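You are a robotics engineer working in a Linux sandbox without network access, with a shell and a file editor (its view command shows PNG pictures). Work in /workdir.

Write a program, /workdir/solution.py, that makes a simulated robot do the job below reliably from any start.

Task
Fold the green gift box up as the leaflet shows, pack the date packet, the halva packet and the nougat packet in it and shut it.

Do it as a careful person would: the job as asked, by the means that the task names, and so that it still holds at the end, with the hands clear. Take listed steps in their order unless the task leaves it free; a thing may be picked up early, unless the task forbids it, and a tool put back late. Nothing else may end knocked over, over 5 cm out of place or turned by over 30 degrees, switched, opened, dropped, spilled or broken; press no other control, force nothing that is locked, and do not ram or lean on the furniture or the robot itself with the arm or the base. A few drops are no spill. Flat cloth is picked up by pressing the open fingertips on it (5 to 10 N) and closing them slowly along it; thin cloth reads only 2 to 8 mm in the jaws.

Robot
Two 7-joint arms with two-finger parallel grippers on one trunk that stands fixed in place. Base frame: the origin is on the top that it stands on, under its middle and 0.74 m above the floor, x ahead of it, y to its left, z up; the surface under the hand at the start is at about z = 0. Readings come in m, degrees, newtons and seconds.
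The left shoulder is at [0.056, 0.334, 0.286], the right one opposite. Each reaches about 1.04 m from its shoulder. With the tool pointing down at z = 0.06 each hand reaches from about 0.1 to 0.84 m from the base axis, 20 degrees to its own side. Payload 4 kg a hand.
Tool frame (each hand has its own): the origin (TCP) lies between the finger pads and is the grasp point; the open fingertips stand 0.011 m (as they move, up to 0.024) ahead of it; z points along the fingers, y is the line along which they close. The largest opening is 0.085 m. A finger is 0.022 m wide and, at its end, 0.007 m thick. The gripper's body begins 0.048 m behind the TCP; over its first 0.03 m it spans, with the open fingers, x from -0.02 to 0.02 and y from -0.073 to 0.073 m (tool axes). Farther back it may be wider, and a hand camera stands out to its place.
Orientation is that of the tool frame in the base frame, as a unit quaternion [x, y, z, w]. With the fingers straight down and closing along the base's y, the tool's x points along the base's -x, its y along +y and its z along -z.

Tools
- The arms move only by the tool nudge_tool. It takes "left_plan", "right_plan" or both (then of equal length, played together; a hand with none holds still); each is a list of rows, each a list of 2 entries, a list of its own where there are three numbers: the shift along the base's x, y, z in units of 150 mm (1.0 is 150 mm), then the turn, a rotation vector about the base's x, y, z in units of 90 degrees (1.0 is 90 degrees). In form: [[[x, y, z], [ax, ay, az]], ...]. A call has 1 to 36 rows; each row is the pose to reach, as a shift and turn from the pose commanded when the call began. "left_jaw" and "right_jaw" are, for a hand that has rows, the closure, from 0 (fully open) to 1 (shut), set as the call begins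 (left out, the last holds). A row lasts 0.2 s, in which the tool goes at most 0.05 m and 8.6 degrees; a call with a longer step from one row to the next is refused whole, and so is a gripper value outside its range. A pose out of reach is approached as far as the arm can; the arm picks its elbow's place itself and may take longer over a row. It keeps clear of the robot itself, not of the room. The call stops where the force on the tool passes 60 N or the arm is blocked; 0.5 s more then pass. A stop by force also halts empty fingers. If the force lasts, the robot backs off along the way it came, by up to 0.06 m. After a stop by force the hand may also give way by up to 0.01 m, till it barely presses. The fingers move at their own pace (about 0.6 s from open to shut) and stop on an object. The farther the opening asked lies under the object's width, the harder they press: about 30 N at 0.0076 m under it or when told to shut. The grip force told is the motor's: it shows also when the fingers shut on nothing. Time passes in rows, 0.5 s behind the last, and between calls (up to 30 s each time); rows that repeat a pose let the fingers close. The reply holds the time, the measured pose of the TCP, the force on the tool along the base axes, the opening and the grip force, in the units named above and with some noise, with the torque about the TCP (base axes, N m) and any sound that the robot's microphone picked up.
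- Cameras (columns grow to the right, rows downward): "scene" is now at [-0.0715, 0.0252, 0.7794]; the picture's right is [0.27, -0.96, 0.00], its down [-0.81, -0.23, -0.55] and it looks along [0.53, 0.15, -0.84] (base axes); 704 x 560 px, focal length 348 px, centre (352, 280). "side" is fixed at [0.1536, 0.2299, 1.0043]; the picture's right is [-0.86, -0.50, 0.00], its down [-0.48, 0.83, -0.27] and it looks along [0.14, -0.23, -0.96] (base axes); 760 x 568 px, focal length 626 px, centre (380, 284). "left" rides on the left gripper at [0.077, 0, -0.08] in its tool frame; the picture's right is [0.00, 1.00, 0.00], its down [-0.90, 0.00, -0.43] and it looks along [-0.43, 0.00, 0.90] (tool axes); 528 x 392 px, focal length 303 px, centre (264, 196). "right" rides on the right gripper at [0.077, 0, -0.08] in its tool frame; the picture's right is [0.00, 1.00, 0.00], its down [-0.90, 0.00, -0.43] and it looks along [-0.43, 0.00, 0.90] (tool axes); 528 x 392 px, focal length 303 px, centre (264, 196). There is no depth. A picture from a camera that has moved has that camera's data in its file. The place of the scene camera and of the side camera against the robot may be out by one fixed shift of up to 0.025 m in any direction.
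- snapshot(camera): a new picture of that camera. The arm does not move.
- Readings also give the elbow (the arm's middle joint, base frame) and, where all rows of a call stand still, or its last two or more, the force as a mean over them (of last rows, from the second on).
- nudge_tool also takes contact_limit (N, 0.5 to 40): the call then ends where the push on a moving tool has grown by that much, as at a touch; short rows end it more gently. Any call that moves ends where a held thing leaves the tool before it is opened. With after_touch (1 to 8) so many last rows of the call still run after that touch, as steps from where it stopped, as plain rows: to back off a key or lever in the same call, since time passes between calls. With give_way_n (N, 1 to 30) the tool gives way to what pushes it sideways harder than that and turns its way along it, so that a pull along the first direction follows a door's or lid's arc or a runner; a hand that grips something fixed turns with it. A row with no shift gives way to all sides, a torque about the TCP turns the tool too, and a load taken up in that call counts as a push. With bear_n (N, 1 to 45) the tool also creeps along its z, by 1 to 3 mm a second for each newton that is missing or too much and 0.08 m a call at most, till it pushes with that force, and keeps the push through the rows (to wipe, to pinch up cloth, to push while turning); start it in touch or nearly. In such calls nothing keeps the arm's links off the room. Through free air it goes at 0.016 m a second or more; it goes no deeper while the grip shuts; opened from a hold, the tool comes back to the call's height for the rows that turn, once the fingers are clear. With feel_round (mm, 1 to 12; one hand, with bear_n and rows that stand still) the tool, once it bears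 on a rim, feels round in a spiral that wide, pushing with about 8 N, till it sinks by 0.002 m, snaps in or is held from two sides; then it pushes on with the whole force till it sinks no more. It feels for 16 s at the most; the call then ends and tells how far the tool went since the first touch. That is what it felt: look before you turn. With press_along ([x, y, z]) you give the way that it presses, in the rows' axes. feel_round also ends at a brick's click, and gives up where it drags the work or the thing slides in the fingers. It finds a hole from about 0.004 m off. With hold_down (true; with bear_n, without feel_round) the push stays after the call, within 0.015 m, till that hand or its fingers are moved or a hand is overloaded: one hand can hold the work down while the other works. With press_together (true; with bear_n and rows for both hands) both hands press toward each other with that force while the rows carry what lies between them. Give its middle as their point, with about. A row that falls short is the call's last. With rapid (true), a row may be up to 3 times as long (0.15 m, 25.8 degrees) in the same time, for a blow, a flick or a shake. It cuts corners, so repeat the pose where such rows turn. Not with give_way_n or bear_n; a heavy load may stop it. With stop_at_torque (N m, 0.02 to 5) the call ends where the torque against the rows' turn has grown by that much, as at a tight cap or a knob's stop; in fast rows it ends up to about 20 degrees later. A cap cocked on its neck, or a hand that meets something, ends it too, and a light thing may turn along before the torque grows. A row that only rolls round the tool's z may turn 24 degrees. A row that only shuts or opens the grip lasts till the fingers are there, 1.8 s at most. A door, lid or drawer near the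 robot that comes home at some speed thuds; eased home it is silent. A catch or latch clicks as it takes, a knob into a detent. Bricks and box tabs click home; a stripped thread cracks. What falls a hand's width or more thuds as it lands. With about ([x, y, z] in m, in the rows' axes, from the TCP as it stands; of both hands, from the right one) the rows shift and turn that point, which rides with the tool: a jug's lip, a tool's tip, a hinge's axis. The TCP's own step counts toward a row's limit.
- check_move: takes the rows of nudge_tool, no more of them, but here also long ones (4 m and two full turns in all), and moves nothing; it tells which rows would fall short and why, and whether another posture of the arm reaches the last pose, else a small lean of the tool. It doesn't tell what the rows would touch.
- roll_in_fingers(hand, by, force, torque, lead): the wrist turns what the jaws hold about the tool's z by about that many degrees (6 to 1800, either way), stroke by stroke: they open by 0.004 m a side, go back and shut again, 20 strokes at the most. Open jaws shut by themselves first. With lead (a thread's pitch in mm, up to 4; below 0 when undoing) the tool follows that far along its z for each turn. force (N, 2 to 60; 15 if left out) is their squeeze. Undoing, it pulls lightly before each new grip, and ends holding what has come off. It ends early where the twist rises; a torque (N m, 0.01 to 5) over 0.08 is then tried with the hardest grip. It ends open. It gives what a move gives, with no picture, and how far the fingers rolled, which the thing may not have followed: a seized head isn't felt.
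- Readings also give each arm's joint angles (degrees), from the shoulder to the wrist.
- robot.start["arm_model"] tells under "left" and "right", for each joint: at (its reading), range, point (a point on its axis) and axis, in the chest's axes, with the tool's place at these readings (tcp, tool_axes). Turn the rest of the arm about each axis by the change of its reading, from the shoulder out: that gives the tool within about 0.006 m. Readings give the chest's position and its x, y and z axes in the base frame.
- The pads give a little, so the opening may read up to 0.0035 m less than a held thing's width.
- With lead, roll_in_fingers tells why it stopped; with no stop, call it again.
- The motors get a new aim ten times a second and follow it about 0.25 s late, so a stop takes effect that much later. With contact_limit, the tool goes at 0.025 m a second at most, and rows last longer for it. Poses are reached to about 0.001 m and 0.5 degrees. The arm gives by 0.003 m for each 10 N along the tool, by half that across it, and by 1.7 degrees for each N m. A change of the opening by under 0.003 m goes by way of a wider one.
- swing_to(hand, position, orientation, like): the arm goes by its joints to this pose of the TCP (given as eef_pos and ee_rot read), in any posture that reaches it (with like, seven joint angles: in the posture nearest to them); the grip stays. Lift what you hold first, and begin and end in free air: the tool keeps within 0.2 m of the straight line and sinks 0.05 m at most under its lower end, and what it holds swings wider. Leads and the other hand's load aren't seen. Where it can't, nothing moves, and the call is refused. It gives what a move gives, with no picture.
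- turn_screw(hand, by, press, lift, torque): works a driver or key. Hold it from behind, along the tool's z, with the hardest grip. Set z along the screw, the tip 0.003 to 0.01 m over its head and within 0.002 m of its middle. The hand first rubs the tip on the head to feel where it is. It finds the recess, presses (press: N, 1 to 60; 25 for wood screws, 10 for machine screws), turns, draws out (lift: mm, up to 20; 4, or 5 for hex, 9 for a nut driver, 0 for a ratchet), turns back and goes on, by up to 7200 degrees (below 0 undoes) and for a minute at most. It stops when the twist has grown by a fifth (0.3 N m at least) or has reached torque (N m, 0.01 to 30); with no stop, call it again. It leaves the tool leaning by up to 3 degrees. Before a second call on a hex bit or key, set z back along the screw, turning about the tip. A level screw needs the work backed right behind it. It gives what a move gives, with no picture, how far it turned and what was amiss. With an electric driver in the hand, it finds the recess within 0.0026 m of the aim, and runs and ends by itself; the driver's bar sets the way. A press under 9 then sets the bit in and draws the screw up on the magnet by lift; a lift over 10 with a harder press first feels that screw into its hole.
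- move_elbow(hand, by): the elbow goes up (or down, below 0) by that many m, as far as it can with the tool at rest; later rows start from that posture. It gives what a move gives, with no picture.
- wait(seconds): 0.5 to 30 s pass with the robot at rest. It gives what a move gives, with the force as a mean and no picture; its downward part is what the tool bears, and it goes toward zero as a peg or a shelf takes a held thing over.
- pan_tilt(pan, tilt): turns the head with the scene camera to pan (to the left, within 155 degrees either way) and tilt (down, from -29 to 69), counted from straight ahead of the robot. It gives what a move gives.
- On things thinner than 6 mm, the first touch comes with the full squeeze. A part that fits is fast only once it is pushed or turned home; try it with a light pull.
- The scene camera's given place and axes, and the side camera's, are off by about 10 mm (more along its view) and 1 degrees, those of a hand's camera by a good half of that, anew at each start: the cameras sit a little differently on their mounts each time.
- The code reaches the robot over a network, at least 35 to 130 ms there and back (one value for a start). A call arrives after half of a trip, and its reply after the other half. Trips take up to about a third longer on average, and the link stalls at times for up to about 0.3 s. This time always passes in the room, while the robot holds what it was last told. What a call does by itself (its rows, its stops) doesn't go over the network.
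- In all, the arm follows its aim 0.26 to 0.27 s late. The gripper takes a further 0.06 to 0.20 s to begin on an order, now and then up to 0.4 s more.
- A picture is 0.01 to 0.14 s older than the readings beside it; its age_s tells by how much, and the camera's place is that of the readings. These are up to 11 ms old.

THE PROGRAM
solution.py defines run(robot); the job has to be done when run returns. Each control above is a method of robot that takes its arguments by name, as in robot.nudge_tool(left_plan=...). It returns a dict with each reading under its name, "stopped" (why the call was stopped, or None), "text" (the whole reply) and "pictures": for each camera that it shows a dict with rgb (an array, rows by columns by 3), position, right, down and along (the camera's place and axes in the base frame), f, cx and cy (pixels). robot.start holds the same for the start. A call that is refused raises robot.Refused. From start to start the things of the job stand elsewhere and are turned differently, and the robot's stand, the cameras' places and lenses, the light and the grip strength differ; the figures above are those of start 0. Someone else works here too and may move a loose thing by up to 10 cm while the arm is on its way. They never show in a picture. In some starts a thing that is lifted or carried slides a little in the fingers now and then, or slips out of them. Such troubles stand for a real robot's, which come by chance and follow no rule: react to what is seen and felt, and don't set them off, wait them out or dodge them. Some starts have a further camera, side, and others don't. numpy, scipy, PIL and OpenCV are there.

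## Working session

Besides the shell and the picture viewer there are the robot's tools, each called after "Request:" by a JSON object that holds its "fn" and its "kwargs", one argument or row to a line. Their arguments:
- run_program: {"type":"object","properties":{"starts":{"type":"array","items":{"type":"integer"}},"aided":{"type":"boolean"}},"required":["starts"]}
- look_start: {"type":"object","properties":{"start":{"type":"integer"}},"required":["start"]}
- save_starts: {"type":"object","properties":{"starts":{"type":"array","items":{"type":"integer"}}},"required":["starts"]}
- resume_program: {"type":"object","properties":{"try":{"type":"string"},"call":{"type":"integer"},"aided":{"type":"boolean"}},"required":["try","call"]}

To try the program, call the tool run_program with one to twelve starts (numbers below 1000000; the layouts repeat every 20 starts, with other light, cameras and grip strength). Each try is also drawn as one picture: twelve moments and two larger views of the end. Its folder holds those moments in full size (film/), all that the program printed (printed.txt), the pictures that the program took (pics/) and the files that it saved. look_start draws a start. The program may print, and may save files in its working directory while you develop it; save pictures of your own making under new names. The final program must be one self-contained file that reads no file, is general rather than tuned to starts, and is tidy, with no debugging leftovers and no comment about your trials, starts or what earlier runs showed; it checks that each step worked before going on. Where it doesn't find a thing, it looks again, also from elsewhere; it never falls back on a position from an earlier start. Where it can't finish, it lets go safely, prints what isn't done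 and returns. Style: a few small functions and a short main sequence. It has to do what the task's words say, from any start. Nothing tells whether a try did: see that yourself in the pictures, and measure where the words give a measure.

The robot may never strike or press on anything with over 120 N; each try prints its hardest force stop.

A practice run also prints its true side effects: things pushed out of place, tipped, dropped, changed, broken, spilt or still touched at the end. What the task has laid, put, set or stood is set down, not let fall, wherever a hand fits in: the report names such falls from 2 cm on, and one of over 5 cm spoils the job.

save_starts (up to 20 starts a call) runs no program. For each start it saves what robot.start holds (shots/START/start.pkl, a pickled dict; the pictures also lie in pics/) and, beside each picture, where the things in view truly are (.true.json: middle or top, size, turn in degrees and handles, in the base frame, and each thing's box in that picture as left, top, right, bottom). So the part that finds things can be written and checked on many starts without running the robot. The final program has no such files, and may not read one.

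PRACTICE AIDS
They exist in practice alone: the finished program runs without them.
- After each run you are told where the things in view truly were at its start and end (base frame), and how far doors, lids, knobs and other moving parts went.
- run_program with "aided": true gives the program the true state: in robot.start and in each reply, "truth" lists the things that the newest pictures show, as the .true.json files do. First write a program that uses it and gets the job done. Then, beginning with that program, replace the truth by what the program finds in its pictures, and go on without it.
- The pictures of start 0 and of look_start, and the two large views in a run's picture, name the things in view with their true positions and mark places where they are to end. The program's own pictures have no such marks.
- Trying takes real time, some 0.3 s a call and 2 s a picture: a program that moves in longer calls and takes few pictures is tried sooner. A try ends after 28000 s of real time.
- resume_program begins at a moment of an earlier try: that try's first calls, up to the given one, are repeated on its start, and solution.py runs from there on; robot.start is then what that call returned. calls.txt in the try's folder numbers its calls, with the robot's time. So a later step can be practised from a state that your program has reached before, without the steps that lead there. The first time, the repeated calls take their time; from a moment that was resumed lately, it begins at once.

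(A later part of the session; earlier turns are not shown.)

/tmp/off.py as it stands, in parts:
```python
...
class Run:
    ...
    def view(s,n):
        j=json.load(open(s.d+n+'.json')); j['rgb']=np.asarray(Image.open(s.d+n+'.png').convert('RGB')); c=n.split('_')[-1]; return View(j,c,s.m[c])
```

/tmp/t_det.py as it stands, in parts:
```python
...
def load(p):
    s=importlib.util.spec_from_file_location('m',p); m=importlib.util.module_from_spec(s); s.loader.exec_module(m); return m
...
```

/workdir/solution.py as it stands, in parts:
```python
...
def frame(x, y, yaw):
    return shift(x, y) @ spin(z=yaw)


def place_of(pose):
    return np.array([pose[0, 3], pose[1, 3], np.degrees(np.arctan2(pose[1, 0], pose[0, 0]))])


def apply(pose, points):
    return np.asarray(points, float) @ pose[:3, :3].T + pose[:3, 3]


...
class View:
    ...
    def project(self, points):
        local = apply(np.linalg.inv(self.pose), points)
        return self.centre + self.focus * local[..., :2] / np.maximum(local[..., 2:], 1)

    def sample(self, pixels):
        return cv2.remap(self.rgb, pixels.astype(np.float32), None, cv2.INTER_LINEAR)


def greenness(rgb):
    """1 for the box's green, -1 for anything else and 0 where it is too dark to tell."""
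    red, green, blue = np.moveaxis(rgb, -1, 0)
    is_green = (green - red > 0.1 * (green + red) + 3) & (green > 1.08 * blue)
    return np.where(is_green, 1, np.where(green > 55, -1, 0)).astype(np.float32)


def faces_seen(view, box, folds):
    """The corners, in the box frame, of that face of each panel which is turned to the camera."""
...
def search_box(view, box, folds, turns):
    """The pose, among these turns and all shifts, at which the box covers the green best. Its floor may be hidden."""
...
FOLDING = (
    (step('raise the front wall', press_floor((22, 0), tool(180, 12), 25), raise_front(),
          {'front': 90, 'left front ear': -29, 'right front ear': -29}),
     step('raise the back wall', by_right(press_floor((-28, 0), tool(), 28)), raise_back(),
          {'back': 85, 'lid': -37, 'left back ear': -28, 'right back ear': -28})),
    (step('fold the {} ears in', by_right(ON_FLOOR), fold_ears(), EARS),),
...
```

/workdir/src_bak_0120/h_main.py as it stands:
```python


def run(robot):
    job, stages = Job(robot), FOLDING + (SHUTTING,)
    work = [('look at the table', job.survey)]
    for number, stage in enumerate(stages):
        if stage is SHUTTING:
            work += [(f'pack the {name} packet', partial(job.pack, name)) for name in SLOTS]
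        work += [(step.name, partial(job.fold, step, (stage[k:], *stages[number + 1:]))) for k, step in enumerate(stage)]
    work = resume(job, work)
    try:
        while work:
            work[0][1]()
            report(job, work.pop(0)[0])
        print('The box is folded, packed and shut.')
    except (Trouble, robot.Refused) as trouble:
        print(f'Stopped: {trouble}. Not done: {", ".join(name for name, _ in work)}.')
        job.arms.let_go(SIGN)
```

View /workdir/v/b.png

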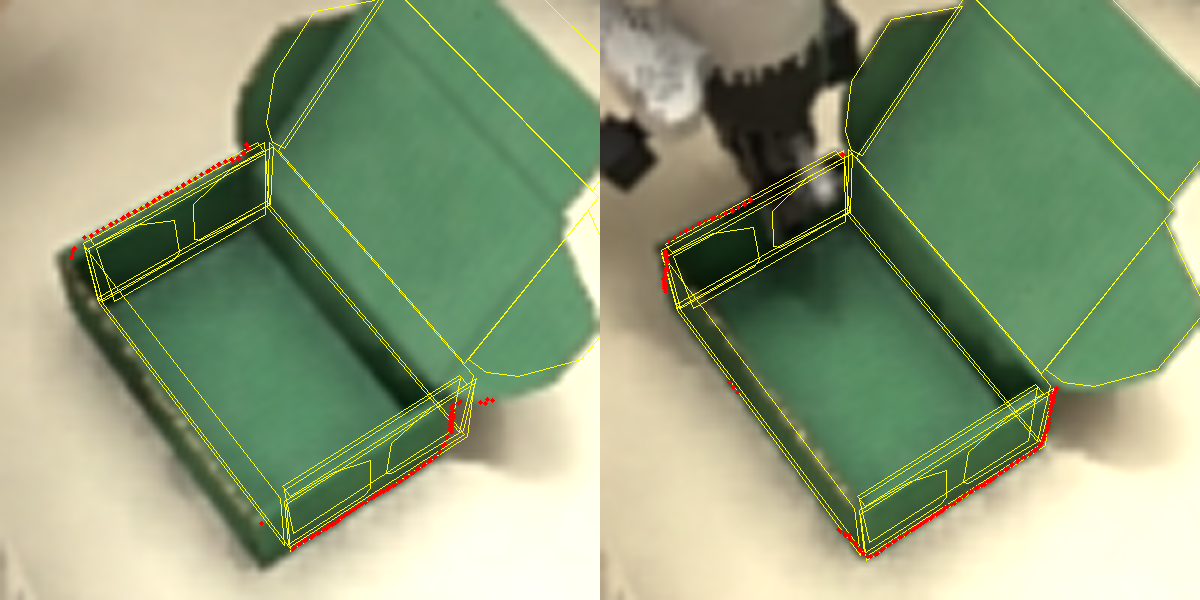

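```bash
cd /workdir; ls; wc -l src/*.py; cat /tmp/off.py; cat src/b_vision.py
```

```text
__pycache__
dev
pics
runs
shots
solution.py
src
src_bak_0120
src_bak_0640
src_bak_1300
start0
v
   119 src/a_geometry.py
   128 src/b_vision.py
    70 src/c_packets.py
   418 src/d_steps.py
   153 src/e_arms.py
   251 src/f_plan.py
   265 src/g_job.py
    25 src/h_main.py
    21 src/lv.py
     9 src/res.py
    10 src/t_7.py
    16 src/t_dbg.py
    21 src/t_fit.py
    32 src/t_lib.py
    11 src/t_ov.py
    10 src/t_ov2.py
    16 src/t_pk.py
    22 src/t_plan.py
    19 src/t_prep.py
    40 src/t_reach.py
    19 src/t_side.py
    18 src/x1.py
     2 src/x2.py
    18 src/x3.py
     6 src/x4.py
    23 src/x5.py
    27 src/x6.py
    16 src/x7.py
     1 src/x_res.py
    67 src/z_dev.py
  1853 total
import sys,json,glob,time; sys.path.insert(0,'/workdir')
from solution import *
from PIL import Image
np.set_printoptions(precision=1,suppress=True,linewidth=170)
class Run:
    def __init__(s,r):
        s.d=f'/workdir/runs/{r}/pics/'; s.m={c:np.zeros(6) for c in('scene','left','right')}
        fs=[f.split('/')[-1][:-4] for f in sorted(glob.glob(s.d+'*.png')) if '/000_' not in f]; s.fs=fs
        V=[s.view(f) for f in fs[:7]]; g=search_box(V[0],np.eye(4),{},range(-180,180,3))
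        s.box=fit_box(V,[search_box(v,g,{},range(-6,7,2)) for v in V],{},s.m)[0]
    def view(s,n):
        j=json.load(open(s.d+n+'.json')); j['rgb']=np.asarray(Image.open(s.d+n+'.png').convert('RGB')); c=n.split('_')[-1]; return View(j,c,s.m[c])


# ---------------------------------------------------------------- seeing

CELL = 4
TABLE = np.stack(np.meshgrid(np.arange(-80, 800, CELL), np.arange(-520, 800, CELL), indexing='ij'), -1)


def balanced(rgb):
    """The picture without its colour cast: its light parts, mostly the table, always get the same tint."""
    lightness = rgb.min(axis=2)
    light = np.median(rgb[lightness >= np.percentile(lightness, 70)], axis=0)
    return (rgb * (light[1] / light * (1.09, 1, 0.86))).astype(np.float32)


class View:
    """A picture and where it was taken from."""

    def __init__(self, picture, camera, mount):
        self.camera = camera
        self.rgb = cv2.GaussianBlur(balanced(picture['rgb']), (0, 0), 0.6)
        self.focus, self.centre = picture['f'], np.array([picture['cx'], picture['cy']]) - 0.5
        self.nominal = np.eye(4)
        self.nominal[:3] = np.c_[picture['right'], picture['down'], picture['along'], np.multiply(picture['position'], 1000)]
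        self.remount(mount)

    def remount(self, mount):
        self.pose = self.nominal @ shift(*mount[:3]) @ spin(*mount[3:])

    def project(self, points):
        local = apply(np.linalg.inv(self.pose), points)
        return self.centre + self.focus * local[..., :2] / np.maximum(local[..., 2:], 1)

    def sample(self, pixels):
        return cv2.remap(self.rgb, pixels.astype(np.float32), None, cv2.INTER_LINEAR)


def greenness(rgb):
    """1 for the box's green, -1 for anything else and 0 where it is too dark to tell."""
    red, green, blue = np.moveaxis(rgb, -1, 0)
    is_green = (green - red > 0.1 * (green + red) + 3) & (green > 1.08 * blue)
    return np.where(is_green, 1, np.where(green > 55, -1, 0)).astype(np.float32)


def faces_seen(view, box, folds):
    """The corners, in the box frame, of that face of each panel which is turned to the camera."""
    eye = apply(np.linalg.inv(box), view.pose[:3, 3])
    faces = {}
    for name, pose in panel_poses(folds).items():
        height = 3 * (apply(np.linalg.inv(pose), eye)[2] > 0)
        faces[name] = apply(pose, [(x, y, height) for x, y in PANELS[name][3]])
    return faces


def silhouette(view, box, folds):
    mask = np.zeros(view.rgb.shape[:2], np.uint8)
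    for corners in faces_seen(view, box, folds).values():
        cv2.fillPoly(mask, [np.round(view.project(apply(box, corners)) * 16).astype(np.int32)], 1, shift=4)
    return mask


def search_box(view, box, folds, turns):
    """The pose, among these turns and all shifts, at which the box covers the green best. Its floor may be hidden."""
    pixels = view.project(np.dstack([TABLE, np.full(TABLE.shape[:2], 3)])).astype(np.float32)
    green = greenness(view.sample(pixels))
    around = np.stack(np.meshgrid(*[np.arange(-320, 321, CELL)] * 2, indexing='ij'), -1)
    middle = (len(around) // 2,) * 2
    best = -np.inf
    for turn in turns:
        turned = box @ spin(z=turn)
        shape, floor = np.zeros((2, *around.shape[:2]), np.uint8)
        for name, corners in faces_seen(view, turned, folds).items():
            eye, corners = view.pose[:3, 3], apply(turned, corners)
            shadow = eye + (corners - eye) * (eye[2] - 3) / (eye[2] - corners[:, 2:]) - box[:3, 3]
            for mask in (shape, floor) if name == 'floor' else (shape,):
                cv2.fillPoly(mask, [np.round(shadow[:, 1::-1] / CELL + middle).astype(np.int32)], 1)
        pattern = 2.0 * shape - floor - cv2.dilate(shape, np.ones((11, 11)))
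        score = cv2.filter2D(green, -1, pattern, borderType=cv2.BORDER_CONSTANT)
        if score.max() > best:
            best = score.max()
            found = frame(*TABLE[np.unravel_index(score.argmax(), score.shape)], place_of(turned)[2])
    return found


def box_edges(view, box, folds, reach):
    """Points on the box's firm outline, the pixels at which the picture shows them, and the outline's normals."""
    loose = ('ear', 'lid', 'wing', 'flap') if 'back' in folds else ('front ear',) if folds else ()
    loose += tuple(name for name, angle in folds.items() if angle < 80)
    sides = [along_outline(corners, 4) for name, corners in faces_seen(view, box, folds).items() if not name.endswith(loose)]
    points, directions = (np.vstack(part) for part in zip(*sides))
    pixels = view.project(apply(box, points))
    normals = (view.project(apply(box, points + directions)) - pixels) @ [[0, 1], [-1, 0]]
    normals /= np.linalg.norm(normals, axis=1, keepdims=True)
    steps = np.arange(-reach, reach + 0.1, 0.5)
    lines = (pixels[:, None] + normals[:, None] * steps[:, None]).astype(np.float32)
    covered = cv2.remap(silhouette(view, box, folds), lines, None, cv2.INTER_NEAREST)
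    flip = covered[:, -1] == 1
    normals[flip], lines[flip], covered[flip] = -normals[flip], lines[flip, ::-1], covered[flip, ::-1]
    colours = view.sample(lines)
    good = (covered == (steps < 0))[:, abs(steps) > 1.6].all(axis=1)
    good &= (greenness(colours[:, 0]) > 0) & (greenness(colours[:, -1]) < 0)
    level = (colours[..., 1] - colours[..., 0])[good]
    level = (level - level[:, -1:]) / np.maximum(level[:, :1] - level[:, -1:], 1)
    offsets = np.clip(3 * level - 1, 0, 1).sum(axis=1) * 0.5 - reach - 0.25
    return points[good], pixels[good] + normals[good] * offsets[:, None], normals[good]


def fit_box(views, guesses, folds, mounts=()):
    """The box's pose from its outline in the views, and how many points fit. Also corrects the given cameras' mounts."""
    values = np.concatenate([place_of(guesses[-1]), *(mounts[camera] for camera in mounts)])
    doubt = np.concatenate([[1e4] * 3, *([15] * 3 + [1] * 3 if camera == 'scene' else [5] * 3 + [0.6] * 3 for camera in mounts)])

    def misfit(values, edges):
        for camera, mount in zip(mounts, values[3:].reshape(-1, 6)):
            mounts[camera] = mount
            for view in views:
                if view.camera == camera:
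                    view.remount(mount)
        gaps = [((view.project(apply(frame(*values[:3]), points)) - pixels) * normals).sum(axis=1)
                for view, (points, pixels, normals) in zip(views, edges)]
        return np.concatenate(gaps + [values / doubt])

    for reach, slack in ((9, 3), (6, 1), (4, 0.4), (4, 0.4)):
        edges = [box_edges(view, guess, folds, reach) for view, guess in zip(views, guesses)]
        values = least_squares(misfit, values, args=(edges,), loss='cauchy', f_scale=slack, x_scale='jac').x
        gaps = misfit(values, edges)
        guesses = [frame(*values[:3])] * len(views)
    return guesses[0], np.sum(abs(gaps) < 1)
```

```bash
cd /workdir; cat src/g_job.py; cat src/h_main.py; ls runs | tail -8; ls runs/083_start214/pics | grep png | tail -20; cat runs/083_start214/printed.txt
```

```text
# ---------------------------------------------------------------- the job

SLOTS = {'date': 1, 'halva': -1, 'nougat': 0}
LOOKOUTS = ((250, 300), (250, -50), (480, 300), (480, -50))


def folded(stages):
    return {crease: angle for stage in stages for step in stage for crease, angle in step.folds.items()}


class Job:
    """What is known of the box, the loose packets and the table, and the work on them."""

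    def __init__(self, robot):
        self.arms, self.eyes = Arms(robot), Eyes(robot)
        self.folds, self.shape, self.packets, self.set_aside = {}, {}, {packet.name: packet for packet in PACKETS}, {}
        self.box = self.centres = self.things = self.table = self.other_green = None

    def survey(self):
        self.arms.go_home(turning=False)
        self.box = calibrate(self.arms, self.eyes)
        view = self.eyes.view()
        self.centres = TABLE[::2, ::2][distance_to(bare_table(view, self.box))[::2, ::2] < 50]
        self.other_green = ndimage.binary_dilation(greenness(view.rgb) > 0, iterations=2)
        self.other_green &= ~ndimage.binary_dilation(silhouette(view, self.box, {}), iterations=5)
        self.find_packets(view)
        self.things = things_on_table(view, self.box, self.packets.values())
        outlines = [apply(packet.pose, rectangle(*packet.size)) for packet in self.packets.values()]
        self.table = cells_under(np.vstack([*outlines, apply(self.box, box_points({})), *COLUMNS]))

    def look(self):
        """With the hands at home, finds the box and the loose packets anew."""
        view = self.eyes.view()
        self.box = locate(view, self.box, self.shape)
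        self.find_packets(view)

    def find_packets(self, view):
        hidden = cv2.dilate(silhouette(view, self.box, self.shape), np.ones((9, 9)))
        for name, packet in self.packets.items():
            near = self.centres if packet.pose is None else around(packet.pose, 112, 8)
            score, seen = search_packet(view, packet, near)
            if score > 0.6:
                self.packets[name] = seen
            elif packet.pose is None:
                self.packets[name] = self.search(seen)
            elif not cv2.remap(hidden, view.project(packet.pose[None, None, :3, 3]).astype(np.float32), None, 0):
                score, seen = search_packet(view, packet, around(packet.pose, 8))
                self.packets[name] = seen if score > 0.3 else self.search(packet)

    def search(self, packet):
        """Looks for a packet with the hands' cameras."""
        finds = []
        for x, y in (np.clip(packet.pose[:2, 3], (250, -150), (480, 400)), *LOOKOUTS):
            views = look_around(self.arms, self.eyes, 'left' if y > 100 else 'right', (x, y))
            finds += [search_packet(view, packet, self.centres) for view in views]
            score, seen = max(finds, key=lambda find: find[0])
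            if score > 0.72:
                break
        if score < 0.55:
            raise Trouble(f'the {packet.name} packet is nowhere to be seen')
        return seen

    def in_box(self, packet):
        return 'flap' in self.folds and within(self.box, packet.pose)

    def check_box(self):
        if apart(locate(self.eyes.view(), self.box, self.shape), self.box) > 9:
            raise Trouble('the box has moved')

    def obstacles(self, name, *boxes):
        """The distances from the low and from the tall things that a hand has to mind when it handles that packet."""
        low = [footprint(packet) for packet in self.packets.values() if packet.name != name]
        height = 65 if self.in_box(self.packets[name]) else 30
        upright = [points[points[:, 2] > height] for points in (apply(box, box_points(folds)) for box, folds in boxes)]
        tall = [cells_under(points) for points in upright if len(points)]
        return distance_to(np.any([self.things, *low], axis=0)), distance_to(np.any([MAST, *tall], axis=0))

    def prepare(self, stages):
        """Sets aside the packets that would be in the way or hard to grasp, and moves the box to suit the first stage."""
        tows = 0
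        for _ in range(20):
            self.look()
            loose = {name: packet for name, packet in self.packets.items() if not self.in_box(packet)}
            places, passed, blocking = plan_stages(self.box, self.folds, stages, self.things, loose.values())
            finished = places[-1], folded(FOLDING)
            awkward = [name for name, packet in loose.items()
                       if np.linalg.norm(packet.pose[:2, 3] - self.set_aside.get(name, np.inf)) > 15
                       and (name in blocking or grasp_choices(packet, *self.obstacles(name, finished), places[-1])[0][0] > 1)]
            try:
                if awkward:
                    self.move_packet(awkward[0], passed, finished)
                elif apart(places[0], self.box) > 1 and tows < 3:
                    tows += 1
                    self.move_box(places[0])
                else:
                    return
            except Trouble as trouble:
                self.recover(trouble, SIGN)
        raise Trouble('the box cannot be got ready')

    def recover(self, trouble, hands):
        print(f'{trouble}; trying again')
        self.arms.let_go(hands)
        self.arms.go_home()

    def move_box(self, goal):
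        grip, release = towing(self.folds)
        self.arms.perform(grip, self.box)
        way = [between(self.box, goal, part) for part in np.linspace(0, 1, 7)]
        self.arms.go({move.hand: [box @ move.path[-1] for box in way] for move in grip}, 10)
        self.arms.perform(release, goal)
        self.arms.go_home()
        self.box = goal

    def carry(self, choices, goals_for):
        """Carries a packet with the first grasp and goal whose whole way is in reach. Returns the hand."""
        for move, packet, goal in ((move, packet, goal) for _, move, packet in choices[:12] for goal in goals_for(move, packet)):
            hand, down = move.hand, move.path[-1]
            way = route(hand, packet.pose, goal, self.box, self.folds) @ down
            if self.arms.can_go(hand, [*packet.pose @ move.path, *way, goal @ down]):
                break
        else:
            raise Trouble(f'no hand gets at the {packet.name} packet')
        way[0], reached = shift(z=90) @ self.grip(move, packet), 0
        try:
            for reached, pose in enumerate(way):
                self.arms.go({hand: [pose]}, 25)
                self.check_grip(hand, packet)
            if within(self.box, goal):
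                self.check_box()
            self.set_down(hand, packet, down[2, 3])
        except Trouble:
            if self.holds(hand, packet):
                with suppress(Trouble):
                    self.arms.go({hand: way[reached::-1]}, 25)
                self.set_down(hand, packet, down[2, 3])
            else:
                self.packets[packet.name] = packet._replace(pose=frame(*place_of(way[reached])))
            raise
        self.packets[packet.name] = packet._replace(pose=goal)
        return hand

    def grip(self, move, packet):
        """Looks at a packet from close by and grips it, with the fingers less open if they meet something. Returns their pose."""
        hand, (_, hover, near, down) = move.hand, move.path
        self.arms.perform([move._replace(path=move.path[:2])], packet.pose)
        score, seen = search_packet(self.eyes.view(hand), packet, around(packet.pose, 24))
        pose = min((seen.pose @ spin(z=end) for end in (0, 180)), key=lambda pose: apart(pose, packet.pose))
        if score < 0.5 or apart(pose, packet.pose) > 20:
            self.arms.go_home()
            self.packets[packet.name] = self.search(packet)
            raise Trouble(f'the {packet.name} packet is not where it was')
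        for opening, gap in ((move.opening, 5), (packet.size[1] + 6, 24)):
            self.arms.go({hand: [pose @ hover, pose @ near]}, opening=opening)
            self.arms.go({hand: [pose @ down]}, 10, contact_limit=6)
            if self.arms.pose(hand)[2, 3] < down[2, 3] + gap:
                break
        else:
            raise Trouble(f'the fingers met something above the {packet.name} packet')
        self.arms.go({hand: [self.arms.aims[hand]] * 4}, opening=packet.size[1] - 9)
        self.check_grip(hand, packet)
        return pose @ down

    def holds(self, hand, packet):
        return abs(self.arms.opening(hand) - packet.size[1]) < 6

    def check_grip(self, hand, packet):
        if not self.holds(hand, packet):
            raise Trouble(f'the {packet.name} packet is not in the fingers')

    def set_down(self, hand, packet, height):
        """Lowers the packet in the fingers until it stands, and only then lets go."""
        above = self.arms.aims[hand]
        self.arms.go({hand: [shift(z=height - 3 - above[2, 3]) @ above]}, 10, contact_limit=3)
        self.check_grip(hand, packet)
        if self.arms.pose(hand)[2, 3] > height + 18:
            raise Trouble(f'something is under the {packet.name} packet')
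        self.arms.go({hand: [self.arms.aims[hand]] * 3}, opening=packet.size[1] + 5)
        self.arms.go({hand: [above]}, 15)

    def move_packet(self, name, passed, finished):
        now = self.box, self.folds
        low, tall = self.obstacles(name, now, finished)
        self.carry(grasp_choices(self.packets[name], *self.obstacles(name, now)),
                   lambda move, packet: choose_spots(packet, move, self.table, passed, low, tall))
        self.set_aside[name] = self.packets[name].pose[:2, 3]
        self.arms.go_home()

    def pack(self, name):
        """Sets a packet on the box's floor and slides it to its side, where the open fingers would not fit."""
        side, placed = SLOTS[name], False
        for tries_left in reversed(range(8)):
            self.prepare([PACKING])
            goal = self.box @ shift(4, 26 * side if side else -3)
            choices = grasp_choices(self.packets[name], *self.obstacles(name, (self.box, self.folds)), goal)
            try:
                hand, placed = self.carry(choices, lambda *_: [goal]), True
                self.attempt([], slide_packet(hand, side) if side else [*gather_packets(hand)])
            except Trouble as trouble:
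                self.recover(trouble, SIGN)
            if (placed or not tries_left) and self.in_slot(name):
                del self.packets[name]
                return
        raise Trouble(f'the {name} packet cannot be packed')

    def in_slot(self, name):
        view = self.eyes.view()
        self.box = locate(view, self.box, self.shape)
        top = apply(self.box, [(x, 55 * SLOTS[name] + y, 23) for x in range(-10, 31, 2) for y in range(-10, 11, 2)])
        return np.mean(greenness(view.sample(view.project(top[None]))) > 0) < 0.3

    def attempt(self, hold, work):
        """Holds the box and works on it. Returns whether the moves ran to their end."""
        try:
            self.arms.perform(hold, self.box)
            self.check_box()
            self.arms.perform(work, self.box)
            self.arms.go_home()
        except Trouble as trouble:
            self.recover(trouble, (work[0].hand, OTHER[work[0].hand]))
            return False
        return True

    def shows(self, view, changes, ignored):
        """Keeps that change to the folds which the picture agrees with best. Returns whether it is the first one."""
        shapes = [{**self.folds, **change} for change in changes]
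        fits = [compare(view, self.box, shape, ignored) for shape in shapes]
        best = np.argmin([wrong - 0.005 * area * (k == 0) for k, (wrong, area, _) in enumerate(fits)])
        self.shape, (wrong, area, self.box) = shapes[best], fits[best]
        return best == 0 and wrong < 0.17 * area

    def fold(self, step, rest_of_stage, later_stages):
        """Does a step of the leaflet, and again if it was cut short, the tabs did not click or the picture does not show it."""
        clicks = self.arms.clicks + step.clicks
        changes = [{crease: np.interp(part, (0, 1), (self.folds.get(crease, 0), angle)) for crease, angle in step.folds.items()}
                   for part in (1, 0.5, 0)]
        for tries_left in (2, 1, 0):
            work = step.again if any(map(self.shape.get, step.folds)) else step.work
            self.prepare([(step._replace(work=work), *rest_of_stage), *later_stages])
            ended = self.attempt(step.hold, work)
            felt = self.arms.clicks >= clicks if step.clicks else ended
            if self.shows(self.eyes.view(), changes, self.other_green) and (felt or not tries_left):
                self.folds = self.shape
                return
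        raise Trouble('the card does not stay folded')

    def shut(self):
        """Shuts the lid from wherever it stands, until a hand's camera sees from the side that it stays down."""
        hold, release = press_rim()
        for _ in range(4):
            elevation = self.shape['lid'] + 87
            if elevation < 100:
                self.prepare([SHUTTING])
                work = [*swing_lid(), *tuck_lid(120)]
            else:
                work = [*catch_lid(elevation), *tuck_lid(elevation)] if elevation < 155 else [*press_lid()]
            self.attempt(hold, work + release)
            self.arms.go({'right': [self.box @ at((70, -110, HIGH), tool(-237))]}, opening=85)
            view = self.eyes.view('right')
            self.arms.go_home()
            if self.shows(view, LID_SHAPES, np.False_):
                return
        raise Trouble('the lid does not stay shut')


def tasks(job):
    """The parts of the job in their order, each with its name."""
    stages = FOLDING + (PACKING,)
    yield 'look at the table', job.survey
    for number, stage in enumerate(FOLDING):
        for k, step in enumerate(stage):
            yield step.name, partial(job.fold, step, stage[k + 1:], stages[number + 1:])
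    for name in SLOTS:
        yield f'pack the {name} packet', partial(job.pack, name)
    yield 'shut the lid', job.shut


def run(robot):
    job = Job(robot)
    to_do = dict(tasks(job))
    try:
        for name, task in list(to_do.items()):
            task()
            del to_do[name]
        print('The box is folded, packed and shut.')
    except (Trouble, robot.Refused) as trouble:
        print(f'Stopped: {trouble}. Not done: {", ".join(to_do)}.')
        job.arms.let_go(SIGN)
081_start101
081_start108
082_start101
083_start210
083_start211
083_start212
083_start214
083_start219
307_scene.png
308_scene.png
312_scene.png
339_scene.png
340_scene.png
349_scene.png
354_scene.png
376_scene.png
377_scene.png
386_scene.png
391_scene.png
400_scene.png
401_scene.png
406_scene.png
415_scene.png
416_scene.png
425_scene.png
434_scene.png
439_scene.png
448_scene.png
the box has moved; trying again
the box has moved; trying again
the box has moved; trying again
Stopped: the card does not stay folded. Not done: fold the right wing, fold the flap, pack the date packet, pack the halva packet, pack the nougat packet, shut the lid.
```

```bash
cd /workdir; grep -n "def locate" -A22 solution.py; grep -n "def compare" -A16 solution.py; grep -n "def calibrate" -A25 solution.py; grep -n "class Eyes" -A16 solution.py
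cat > /tmp/c1.py <<'E'
exec(open('/tmp/off.py').read())
R=Run('083_start214')
print(R.fs)
for n in ('401_scene','406_scene'):
    v=R.view(n)
    im=np.clip(v.rgb*2.2,0,255).astype(np.uint8)
    Image.fromarray(im).save(f'/workdir/v/{n}.png')
a=Image.open('/workdir/v/401_scene.png'); b=Image.open('/workdir/v/406_scene.png')
c=Image.new('RGB',(1400,700)); c.paste(a.crop((170,180,400,410)).resize((700,700),Image.BICUBIC),(0,0)); c.paste(b.crop((170,180,400,410)).resize((700,700),Image.BICUBIC),(700,0)); c.save('/workdir/v/a.png')
E
python3 /tmp/c1.py
```

```text
854:def locate(view, box, folds):
855-    """The box's pose: near where it was or where its green is, whichever fits the outline better."""
856-    guesses = box, search_box(view, box, folds, range(-30, 31, 2))
857-    box, count = max((fit_box([view], [guess], folds) for guess in guesses), key=lambda fit: fit[1])
858-    if count < 25:
859-        raise Trouble('the outline of the box is not in sight')
860-    return box
861-
862-
863-def compare(view, box, folds, ignored):
864-    """How many pixels disagree with the box so folded, how many it covers, and where it then lies."""
865-    with suppress(Trouble):
866-        box = locate(view, box, folds)
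867-    green, covered = greenness(view.rgb), silhouette(view, box, folds) > 0
868-    patches = ndimage.label(green > 0)[0]
869-    card = (green > 0) & np.isin(patches, patches[covered])
870-    with_print = ndimage.binary_fill_holes(ndimage.binary_closing(card, iterations=3))
871-    return ndimage.binary_opening(np.where(covered, (green < 0) & ~with_print, card) & ~ignored).sum(), covered.sum(), box
872-
873-
874-def apart(first, second):
875-    """How far two poses are apart, with a degree counted as a millimetre."""
876-    return np.linalg.norm(difference(first, second))
863:def compare(view, box, folds, ignored):
864-    """How many pixels disagree with the box so folded, how many it covers, and where it then lies."""
865-    with suppress(Trouble):
866-        box = locate(view, box, folds)
867-    green, covered = greenness(view.rgb), silhouette(view, box, folds) > 0
868-    patches = ndimage.label(green > 0)[0]
869-    card = (green > 0) & np.isin(patches, patches[covered])
870-    with_print = ndimage.binary_fill_holes(ndimage.binary_closing(card, iterations=3))
871-    return ndimage.binary_opening(np.where(covered, (green < 0) & ~with_print, card) & ~ignored).sum(), covered.sum(), box
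872-
873-
874-def apart(first, second):
875-    """How far two poses are apart, with a degree counted as a millimetre."""
876-    return np.linalg.norm(difference(first, second))
877-
878-
879-def calibrate(arms, eyes):
879:def calibrate(arms, eyes):
880-    """Finds the flat blank, and corrects all cameras by looking at it from several sides."""
881-    for _ in range(3):
882-        views = [eyes.view()]
883-        guess = search_box(views[0], np.eye(4), {}, range(-180, 180, 3))
884-        for hand, sign in SIGN.items():
885-            views += look_around(arms, eyes, hand, apply(guess, (90, sign * 70, 0)))
886-        if apart(locate(views[0], guess, {}), locate(eyes.view(), guess, {})) < 2:
887-            return fit_box(views, [search_box(view, guess, {}, range(-6, 7, 2)) for view in views], {}, eyes.mounts)[0]
888-    raise Trouble('the blank does not lie still')
889-
890-
891-# ---------------------------------------------------------------- choosing places
892-
893-UPPER_ARM, FOREARM, WRIST = 420.8, 314.3, 309
894-
895-
896-def unit(vectors):
897-    return vectors / np.linalg.norm(vectors, axis=-1, keepdims=True)
898-
899-
900-def shortfall(margin, wanted):
901-    return 4 * np.maximum(0, 1 - margin / wanted) ** 2
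902-
903-
904-def elbow_and_wrist(hand, poses, swivel):
832:class Eyes:
833-    """Takes pictures, with each camera's mount corrected as far as it is known."""
834-
835-    def __init__(self, robot):
836-        self.robot = robot
837-        self.mounts = {camera: np.zeros(6) for camera in ('scene', 'left', 'right')}
838-
839-    def view(self, camera='scene'):
840-        return View(self.robot.snapshot(camera=camera)['pictures'][camera], camera, self.mounts[camera])
841-
842-
843-def look_around(arms, eyes, hand, point):
844-    """Pictures of the table from three sides, as near to a point as the hand reaches."""
845-    views, way = [], np.subtract(point[:2], SHOULDER[hand][:2])
846-    point = SHOULDER[hand][:2] + way * min(1, 620 / np.linalg.norm(way))
847-    for yaw in (225, 135, 45):
848-        arms.go({hand: [at((*point, HIGH), tool(SIGN[hand] * yaw))]}, opening=85)
['007_scene', '009_left', '012_left', '014_left', '022_right', '024_right', '027_right', '033_scene', '034_scene', '035_scene', '039_left', '060_scene', '064_right', '084_scene', '097_scene', '102_scene', '120_scene', '121_scene', '127_scene', '150_scene', '151_scene', '161_scene', '171_scene', '176_scene', '194_scene', '195_scene', '205_scene', '210_scene', '234_scene', '235_scene', '240_scene', '267_scene', '268_scene', '277_scene', '281_scene', '307_scene', '308_scene', '312_scene', '339_scene', '340_scene', '349_scene', '354_scene', '376_scene', '377_scene', '386_scene', '391_scene', '400_scene', '401_scene', '406_scene', '415_scene', '416_scene', '425_scene', '434_scene', '439_scene', '448_scene']
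```

View /workdir/v/a.png

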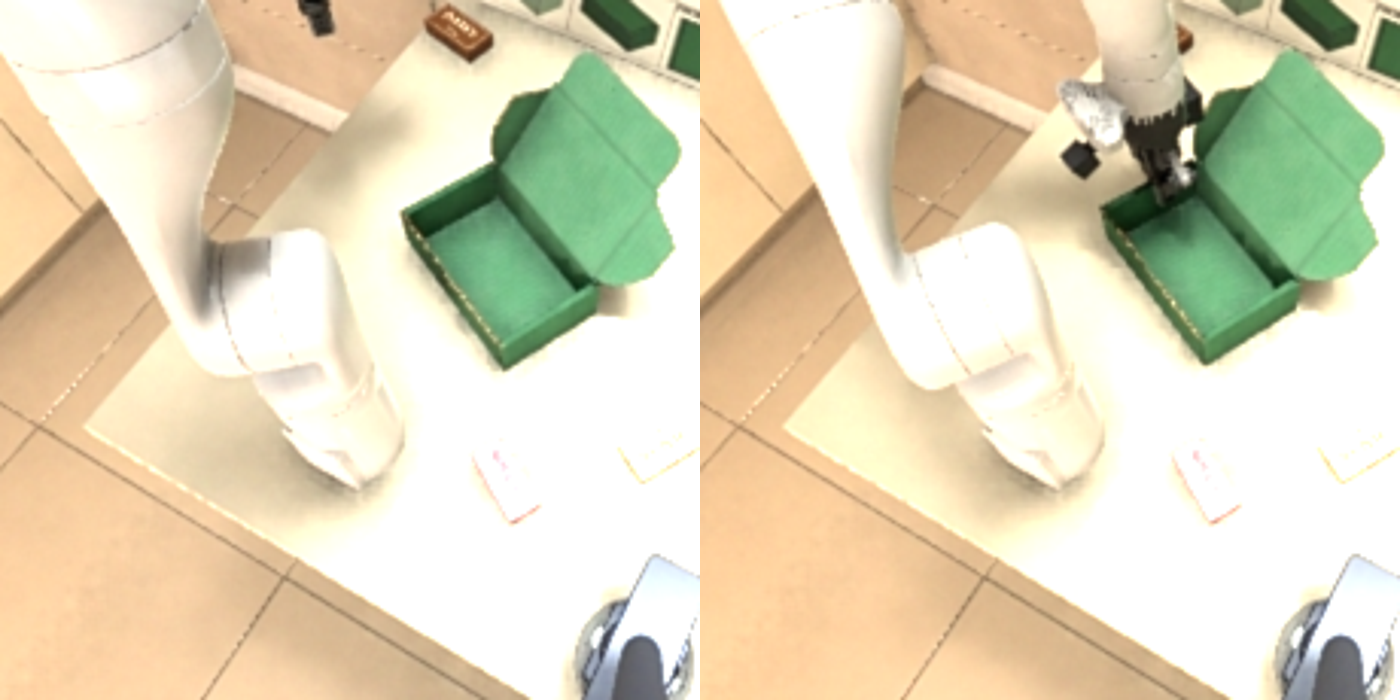

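```bash
cd /workdir; grep -n "^FOLDING" -A28 solution.py | head -60; cat > /tmp/c2.py <<'E'
exec(open('/tmp/off.py').read())
R=Run('083_start214')
steps_=[s for st in FOLDING for s in st]
folds={}
for s in steps_:
    if s.name=='fold the right wing': break
    folds.update(s.folds)
print(folds)
view=R.view('401_scene')
box=search_box(view,frame(286,296,0),folds,range(-180,180,2)); print(place_of(box))
box=frame(286,296,place_of(box)[2])
for y in (-60,-40,-20,0,20,40,60):
    c=faces_seen(view,box,folds)['front']; 
    p=np.array([c[:,0].min(),y,c[:,2].min()]); px=view.project(apply(box,p)); d=view.project(apply(box,p+(0,1,0)))-px; n=d@[[0,1],[-1,0]]; n/=np.linalg.norm(n)
    if n[0]>0:n=-n
    st=np.arange(-9,9.1,1); col=view.sample((px+n*st[:,None])[None])[0]
    print(y,px); print(' g  ',col[:,1].round()); print(' g-r',(col[:,1]-col[:,0]).round()); print(' gr ',greenness(col))
E
python3 /tmp/c2.py
```

```text
720:FOLDING = (
721-    (step('raise the front wall', press_floor((22, 0), tool(180, 12), 25), raise_front(),
722-          {'front': 90, 'left front ear': -29, 'right front ear': -29}),
723-     step('raise the back wall', by_right(press_floor((-28, 0), tool(), 28)), raise_back(),
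724-          {'back': 85, 'lid': -37, 'left back ear': -28, 'right back ear': -28})),
725-    (step('fold the {} ears in', by_right(ON_FLOOR), fold_ears(), EARS),),
726-    (step('fold the {} ears in', by_right(ON_FLOOR), [*fold_ears(), *square_walls()], EARS, 'right'),
727-     side_step(by_right(ON_FLOOR), 'right')),
728-    (side_step(by_right(pinch_wall(0)), 'left'),),
729-    (step('fold the {} wing', by_right(pinch_wall(0)), fold_wing(), {'{} wing': 92}),),
730-    (step('fold the {} wing', by_right(pinch_wall(0)), fold_wing(), {'{} wing': 92}, 'right'),
731-     step('fold the flap', pinch_wall(-35), fold_flap(), {'flap': 53})))
732-PACKING = tuple(Step('pack', [], slide_packet(hand, sign), [], {}) for hand, sign in SIGN.items())
733-SHUTTING = (step('shut the lid', press_rim(), [*swing_lid(), *tuck_lid(120)], {}),)
734-LID_SHAPES = [{'lid': lid, 'flap': flap}
735-              for lid, flap in ((95, 90), (85, 90), (74, 90), (60, 55), (46, 55), (30, 55), (5, 55), (-37, 53))]
736-
737-
738-# ---------------------------------------------------------------- moving
739-
740-SHOULDER = {hand: np.array([58, 334 * sign, 286]) for hand, sign in SIGN.items()}
741-HOME = {'left': at((350, 520, 226), tool(135)), 'right': at((330, -250, 226), tool(-135))}
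742-POSTURE = {'left': [-40, 10, -10, 110, 0, 60, 77], 'right': [10, 5, -10, 118, 0, 55, 28]}
743-
744-
745-def in_rows(start, goals, step):
746-    """Divides the hands' ways into rows that are short enough."""
747-    rows = []
748-    for goal in goals:
{'front': 90, 'left front ear': 90, 'right front ear': 90, 'back': 85, 'lid': -37, 'left back ear': 90, 'right back ear': 90, 'right outer': 90, 'right top': 90, 'right inner': 90, 'left outer': 90, 'left top': 90, 'left inner': 90, 'left wing': 92}
[280. 300. -26.]
-60 [329.5 293.8]
 g   [ 74.  74.  74.  72.  73.  76.  68.  53.  52.  71.  96. 104. 106. 113. 121. 128. 134. 139. 141.]
 g-r [28. 27. 26. 23. 15.  8.  7. 11. 11.  6. -0. -4. -6. -6. -5. -5. -4. -5. -5.]
 gr  [ 1.  1.  1.  1. -1. -1. -1.  0.  0. -1. -1. -1. -1. -1. -1. -1. -1. -1. -1.]
-40 [326.1 289.3]
 g   [ 81.  79.  78.  75.  76.  80.  69.  55.  54.  77. 102. 106. 111. 118. 123. 126. 129. 133. 136.]
 g-r [30. 30. 29. 25. 16.  8.  7. 10. 11.  6.  1. -3. -5. -6. -6. -6. -6. -6. -6.]
 gr  [ 1.  1.  1.  1. -1. -1. -1.  0.  0. -1. -1. -1. -1. -1. -1. -1. -1. -1. -1.]
-20 [322.8 284.9]
 g   [ 83.  82.  79.  76.  76.  79.  65.  56.  56.  69.  82.  87.  95. 107. 116. 122. 126. 128. 130.]
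 g-r [29. 29. 27. 23. 16.  8.  8. 11. 11.  6.  1. -2. -3. -4. -5. -5. -6. -5. -5.]
 gr  [ 1.  1.  1.  1. -1. -1. -1. -1. -1. -1. -1. -1. -1. -1. -1. -1. -1. -1. -1.]
0 [319.5 280.6]
 g   [ 82.  80.  78.  75.  72.  72.  64.  51.  50.  75.  98. 104. 107. 112. 118. 122. 125. 129. 131.]
 g-r [28. 27. 26. 22. 14.  7.  7. 11. 10.  4. -1. -4. -4. -4. -5. -5. -5. -5. -5.]
 gr  [ 1.  1.  1.  1. -1. -1. -1.  0.  0. -1. -1. -1. -1. -1. -1. -1. -1. -1. -1.]
20 [316.3 276.3]
 g   [ 78.  75.  73.  70.  67.  74.  62.  40.  40.  65.  86.  94. 101. 111. 116. 120. 122. 125. 130.]
 g-r [29. 29. 27. 22. 14.  6.  4.  7.  7.  2. -2. -4. -4. -5. -5. -5. -5. -5. -5.]
 gr  [ 1.  1.  1.  1. -1. -1. -1.  0.  0. -1. -1. -1. -1. -1. -1. -1. -1. -1. -1.]
40 [313.1 272.1]
 g   [ 74.  72.  69.  67.  68.  70.  52.  33.  36.  69.  94.  99. 101. 107. 112. 116. 119. 122. 125.]
 g-r [28. 27. 26. 23. 17.  8.  5.  5.  4.  1. -2. -3. -4. -4. -5. -5. -6. -6. -6.]
 gr  [ 1.  1.  1.  1.  1. -1.  0.  0.  0. -1. -1. -1. -1. -1. -1. -1. -1. -1. -1.]
60 [310.  267.9]
 g   [ 71.  71.  67.  66.  71.  69.  43.  34.  39.  67.  83.  89.  99. 107. 111. 115. 117. 121. 124.]
 g-r [27. 27. 25. 20. 12.  7.  6.  8.  6.  2. -1. -3. -3. -4. -4. -5. -6. -6. -6.]
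 gr  [ 1.  1.  1.  1. -1. -1.  0.  0.  0. -1. -1. -1. -1. -1. -1. -1. -1. -1. -1.]
```

```bash
cd /workdir; nproc; cat src/z_dev.py; ls runs | wc -l; ls runs/08[0-2]*/ | head -40; ls runs/081_start101/pics | head; head -20 runs/083_start214/calls.txt; ls runs/083_start214
```

```text
2


import pickle
TRUTH = {}
PREV = {}
LOG = []
SHARE = []
class Spy:
    def __init__(s, robot):
        s._r = robot; s.start = robot.start; s.Refused = robot.Refused; s.n = 0; s.t = 0; s.note(robot.start)
    def note(s, r):
        for t in r.get('truth') or []: TRUTH[t['name']] = t
        s.t = r.get('time', s.t); s.last = r
    def __getattr__(s, k):
        f = getattr(s._r, k)
        def g(**a):
            r = f(**a); s.n += 1
            if isinstance(r, dict):
                s.note(r)
                LOG.append('%d %s t=%s %s | %s' % (s.n, k, r.get('time'), {q: v for q, v in a.items() if 'plan' not in q}, r['text'].replace('\n', '; ')))
            return r
        return g
def truebox():
    t = TRUTH['green gift box']; return frame(t['centre'][0]*1000, t['centre'][1]*1000, t['yaw']+90)
def truepacket(name):
    t = TRUTH[name + ' packet']; return shift(z=t['centre'][2]*1000) @ frame(t['centre'][0]*1000, t['centre'][1]*1000, t['yaw'])
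def angles():
    A = {''.join(w[0] for w in k[15:].split()): t['now'] for k, t in TRUTH.items() if 'now' in t and k.startswith('green')}
    d = {k: v for k, v in A.items() if abs(v-PREV.get(k, 0)) > 2.5}; PREV.update(d)
    return ' '.join('%s=%.0f' % kv for kv in sorted(d.items()))
def f1(a): return '(' + ' '.join('%.1f' % v for v in a) + ')'
def f0(a): return '(' + ' '.join('%.0f' % v for v in a) + ')'
def err(box): return f1(place_of(np.linalg.inv(box) @ truebox())) if 'green gift box' in TRUTH else ''
def keep(name, thing): pickle.dump(thing, open(name+'.pkl', 'wb'))
def note(*a):
    LOG.append('#### ' + ' '.join(map(str, a))); open('log.txt', 'w').write('\n'.join(LOG))
_compare = compare
def compare(*a):
    r = _compare(*a); SHARE.append(100 * r[0] / max(r[1], 1)); return r
def report(job, name):
    r = job.arms.robot; extra = ''
    if name.startswith('pack') and TRUTH:
        job.eyes.view(); extra = ' '.join(p.name[0] + f0(place_of(np.linalg.inv(truebox()) @ truepacket(p.name))) for p in PACKETS if p.name not in job.packets)
    line = '%d t%.0f %s: %s e%s %s %s c%d %s' % (r.n, r.t, name.replace('fold the ', ''), f0(place_of(job.box)), err(job.box), angles(), f0(SHARE), job.arms.clicks, extra)
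    SHARE.clear(); note(line)
    if name.startswith("shut") or name.endswith(("left side", "flap", "nougat")): print(line)
    keep('state_%03d' % r.n, {k: v for k, v in job.__dict__.items() if k in ('box', 'folds', 'shape', 'centres', 'things', 'table', 'other_green', 'set_aside')} | dict(mounts=job.eyes.mounts, packets={k: p.pose for k, p in job.packets.items()}))
def traced(name):
    f = getattr(Job, name)
    def g(job, *a):
        n = job.arms.robot.n; r = f(job, *a)
        if name in ('survey', 'fold', 'pack', 'shut'):
            report(job, a[0].name if name == 'fold' else ' '.join((name, *a))); return r
        if name == 'move_box': line = 'tow %s' % f0(place_of(a[0]))
        if name == 'move_packet': line = 'aside %s %s' % (a[0], f0(place_of(job.packets[a[0]].pose)))
        if name == 'search': line = 'search %s %s' % (a[0].name, f0(place_of(r.pose)))
        if name == 'grip': line = 'grip %s %s' % (a[1].name, a[0].hand)
        if name == 'recover': line = 'recovered'
        if name == 'attempt': line = 'attempt'
        if name in ('search', 'move_packet'): print('  %d %s' % (n, line))
        note(line); return r
    setattr(Job, name, g)
for _n in ('move_box', 'move_packet', 'search', 'grip', 'recover', 'survey', 'fold', 'pack', 'shut', 'attempt'): traced(_n)
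_run = run
def run(robot):
    try: _run(Spy(robot))
    finally: note('end')
141
runs/080_start100/:
calls.txt
film
film.png
log.txt
pics
printed.txt
solution.py
state_027.pkl
state_056.pkl
state_114.pkl
state_144.pkl
state_178.pkl
state_271.pkl
state_312.pkl
state_338.pkl
state_365.pkl
state_384.pkl
state_412.pkl
state_440.pkl
state_469.pkl
state_515.pkl

runs/080_start101/:
calls.txt
film
film.png
log.txt
pics
printed.txt
solution.py
state_027.pkl
state_076.pkl
state_133.pkl
state_163.pkl
state_198.pkl

runs/080_start108/:
calls.txt
film
000_left.json
000_left.png
000_right.json
000_right.png
000_scene.json
000_scene.png
000_side.json
000_side.png
007_scene.json
007_scene.png
1 0.8 s nudge_tool
2 3.0 s nudge_tool
3 14.9 s swing_to
4 22.5 s swing_to
5 22.6 s snapshot
6 26.1 s nudge_tool
7 26.2 s snapshot
8 29.2 s nudge_tool
9 29.4 s snapshot
10 32.4 s nudge_tool
11 32.5 s snapshot
12 33.4 s nudge_tool
13 36.4 s nudge_tool
14 37.5 s swing_to
15 38.8 s swing_to
16 42.8 s nudge_tool
17 42.9 s snapshot
18 46.7 s nudge_tool
19 46.8 s snapshot
20 49.9 s nudge_tool
calls.txt
film
film.png
pics
printed.txt
solution.py
```

```bash
cd /workdir; cat > /tmp/ds.py <<'E'
exec(open('/tmp/off.py').read())
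import pickle,re,os
D=[];seen=set()
for d in sorted(glob.glob('/workdir/runs/*'),reverse=True):
    if not os.path.exists(d+'/log.txt'): continue
    st=d.split('start')[-1]
    for l in open(d+'/log.txt'):
        m=re.match(r'#### (\d+) t\d+ (.*?): \((.*?)\) e\((.*?)\)',l)
        if not m: continue
        n=int(m[1]); p=f'{d}/state_{n:03d}.pkl'; pic=f'{d}/pics/{n:03d}_scene'
        if not(os.path.exists(p) and os.path.exists(pic+'.png')) or m[2].startswith(('shut','survey')) or (st,m[2]) in seen: continue
        try: S=pickle.load(open(p,'rb'))
        except Exception as e: continue
        if 'mounts' not in S or 'folds' not in S: continue
        seen.add((st,m[2]))
        D.append(dict(pic=pic,name=m[2],folds=S['folds'],mount=S['mounts']['scene'],true=S['box']@frame(*map(float,m[4].split())),run=d.split('/')[-1]))
pickle.dump(D,open('/tmp/ds.pkl','wb'))
from collections import Counter
print(len(D),Counter(x['run'] for x in D)); print(Counter(x['name'] for x in D))
E
python3 /tmp/ds.py
```

```text
9 Counter({'079_start112': 3, '080_start101': 2, '080_start100': 2, '079_start111': 1, '079_start106': 1})
Counter({'raise the front wall': 2, 'raise the back wall': 1, 'left ears in': 1, 'flap': 1, 'pack date': 1, 'left wing': 1, 'right wing': 1, 'right ears in': 1})
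```

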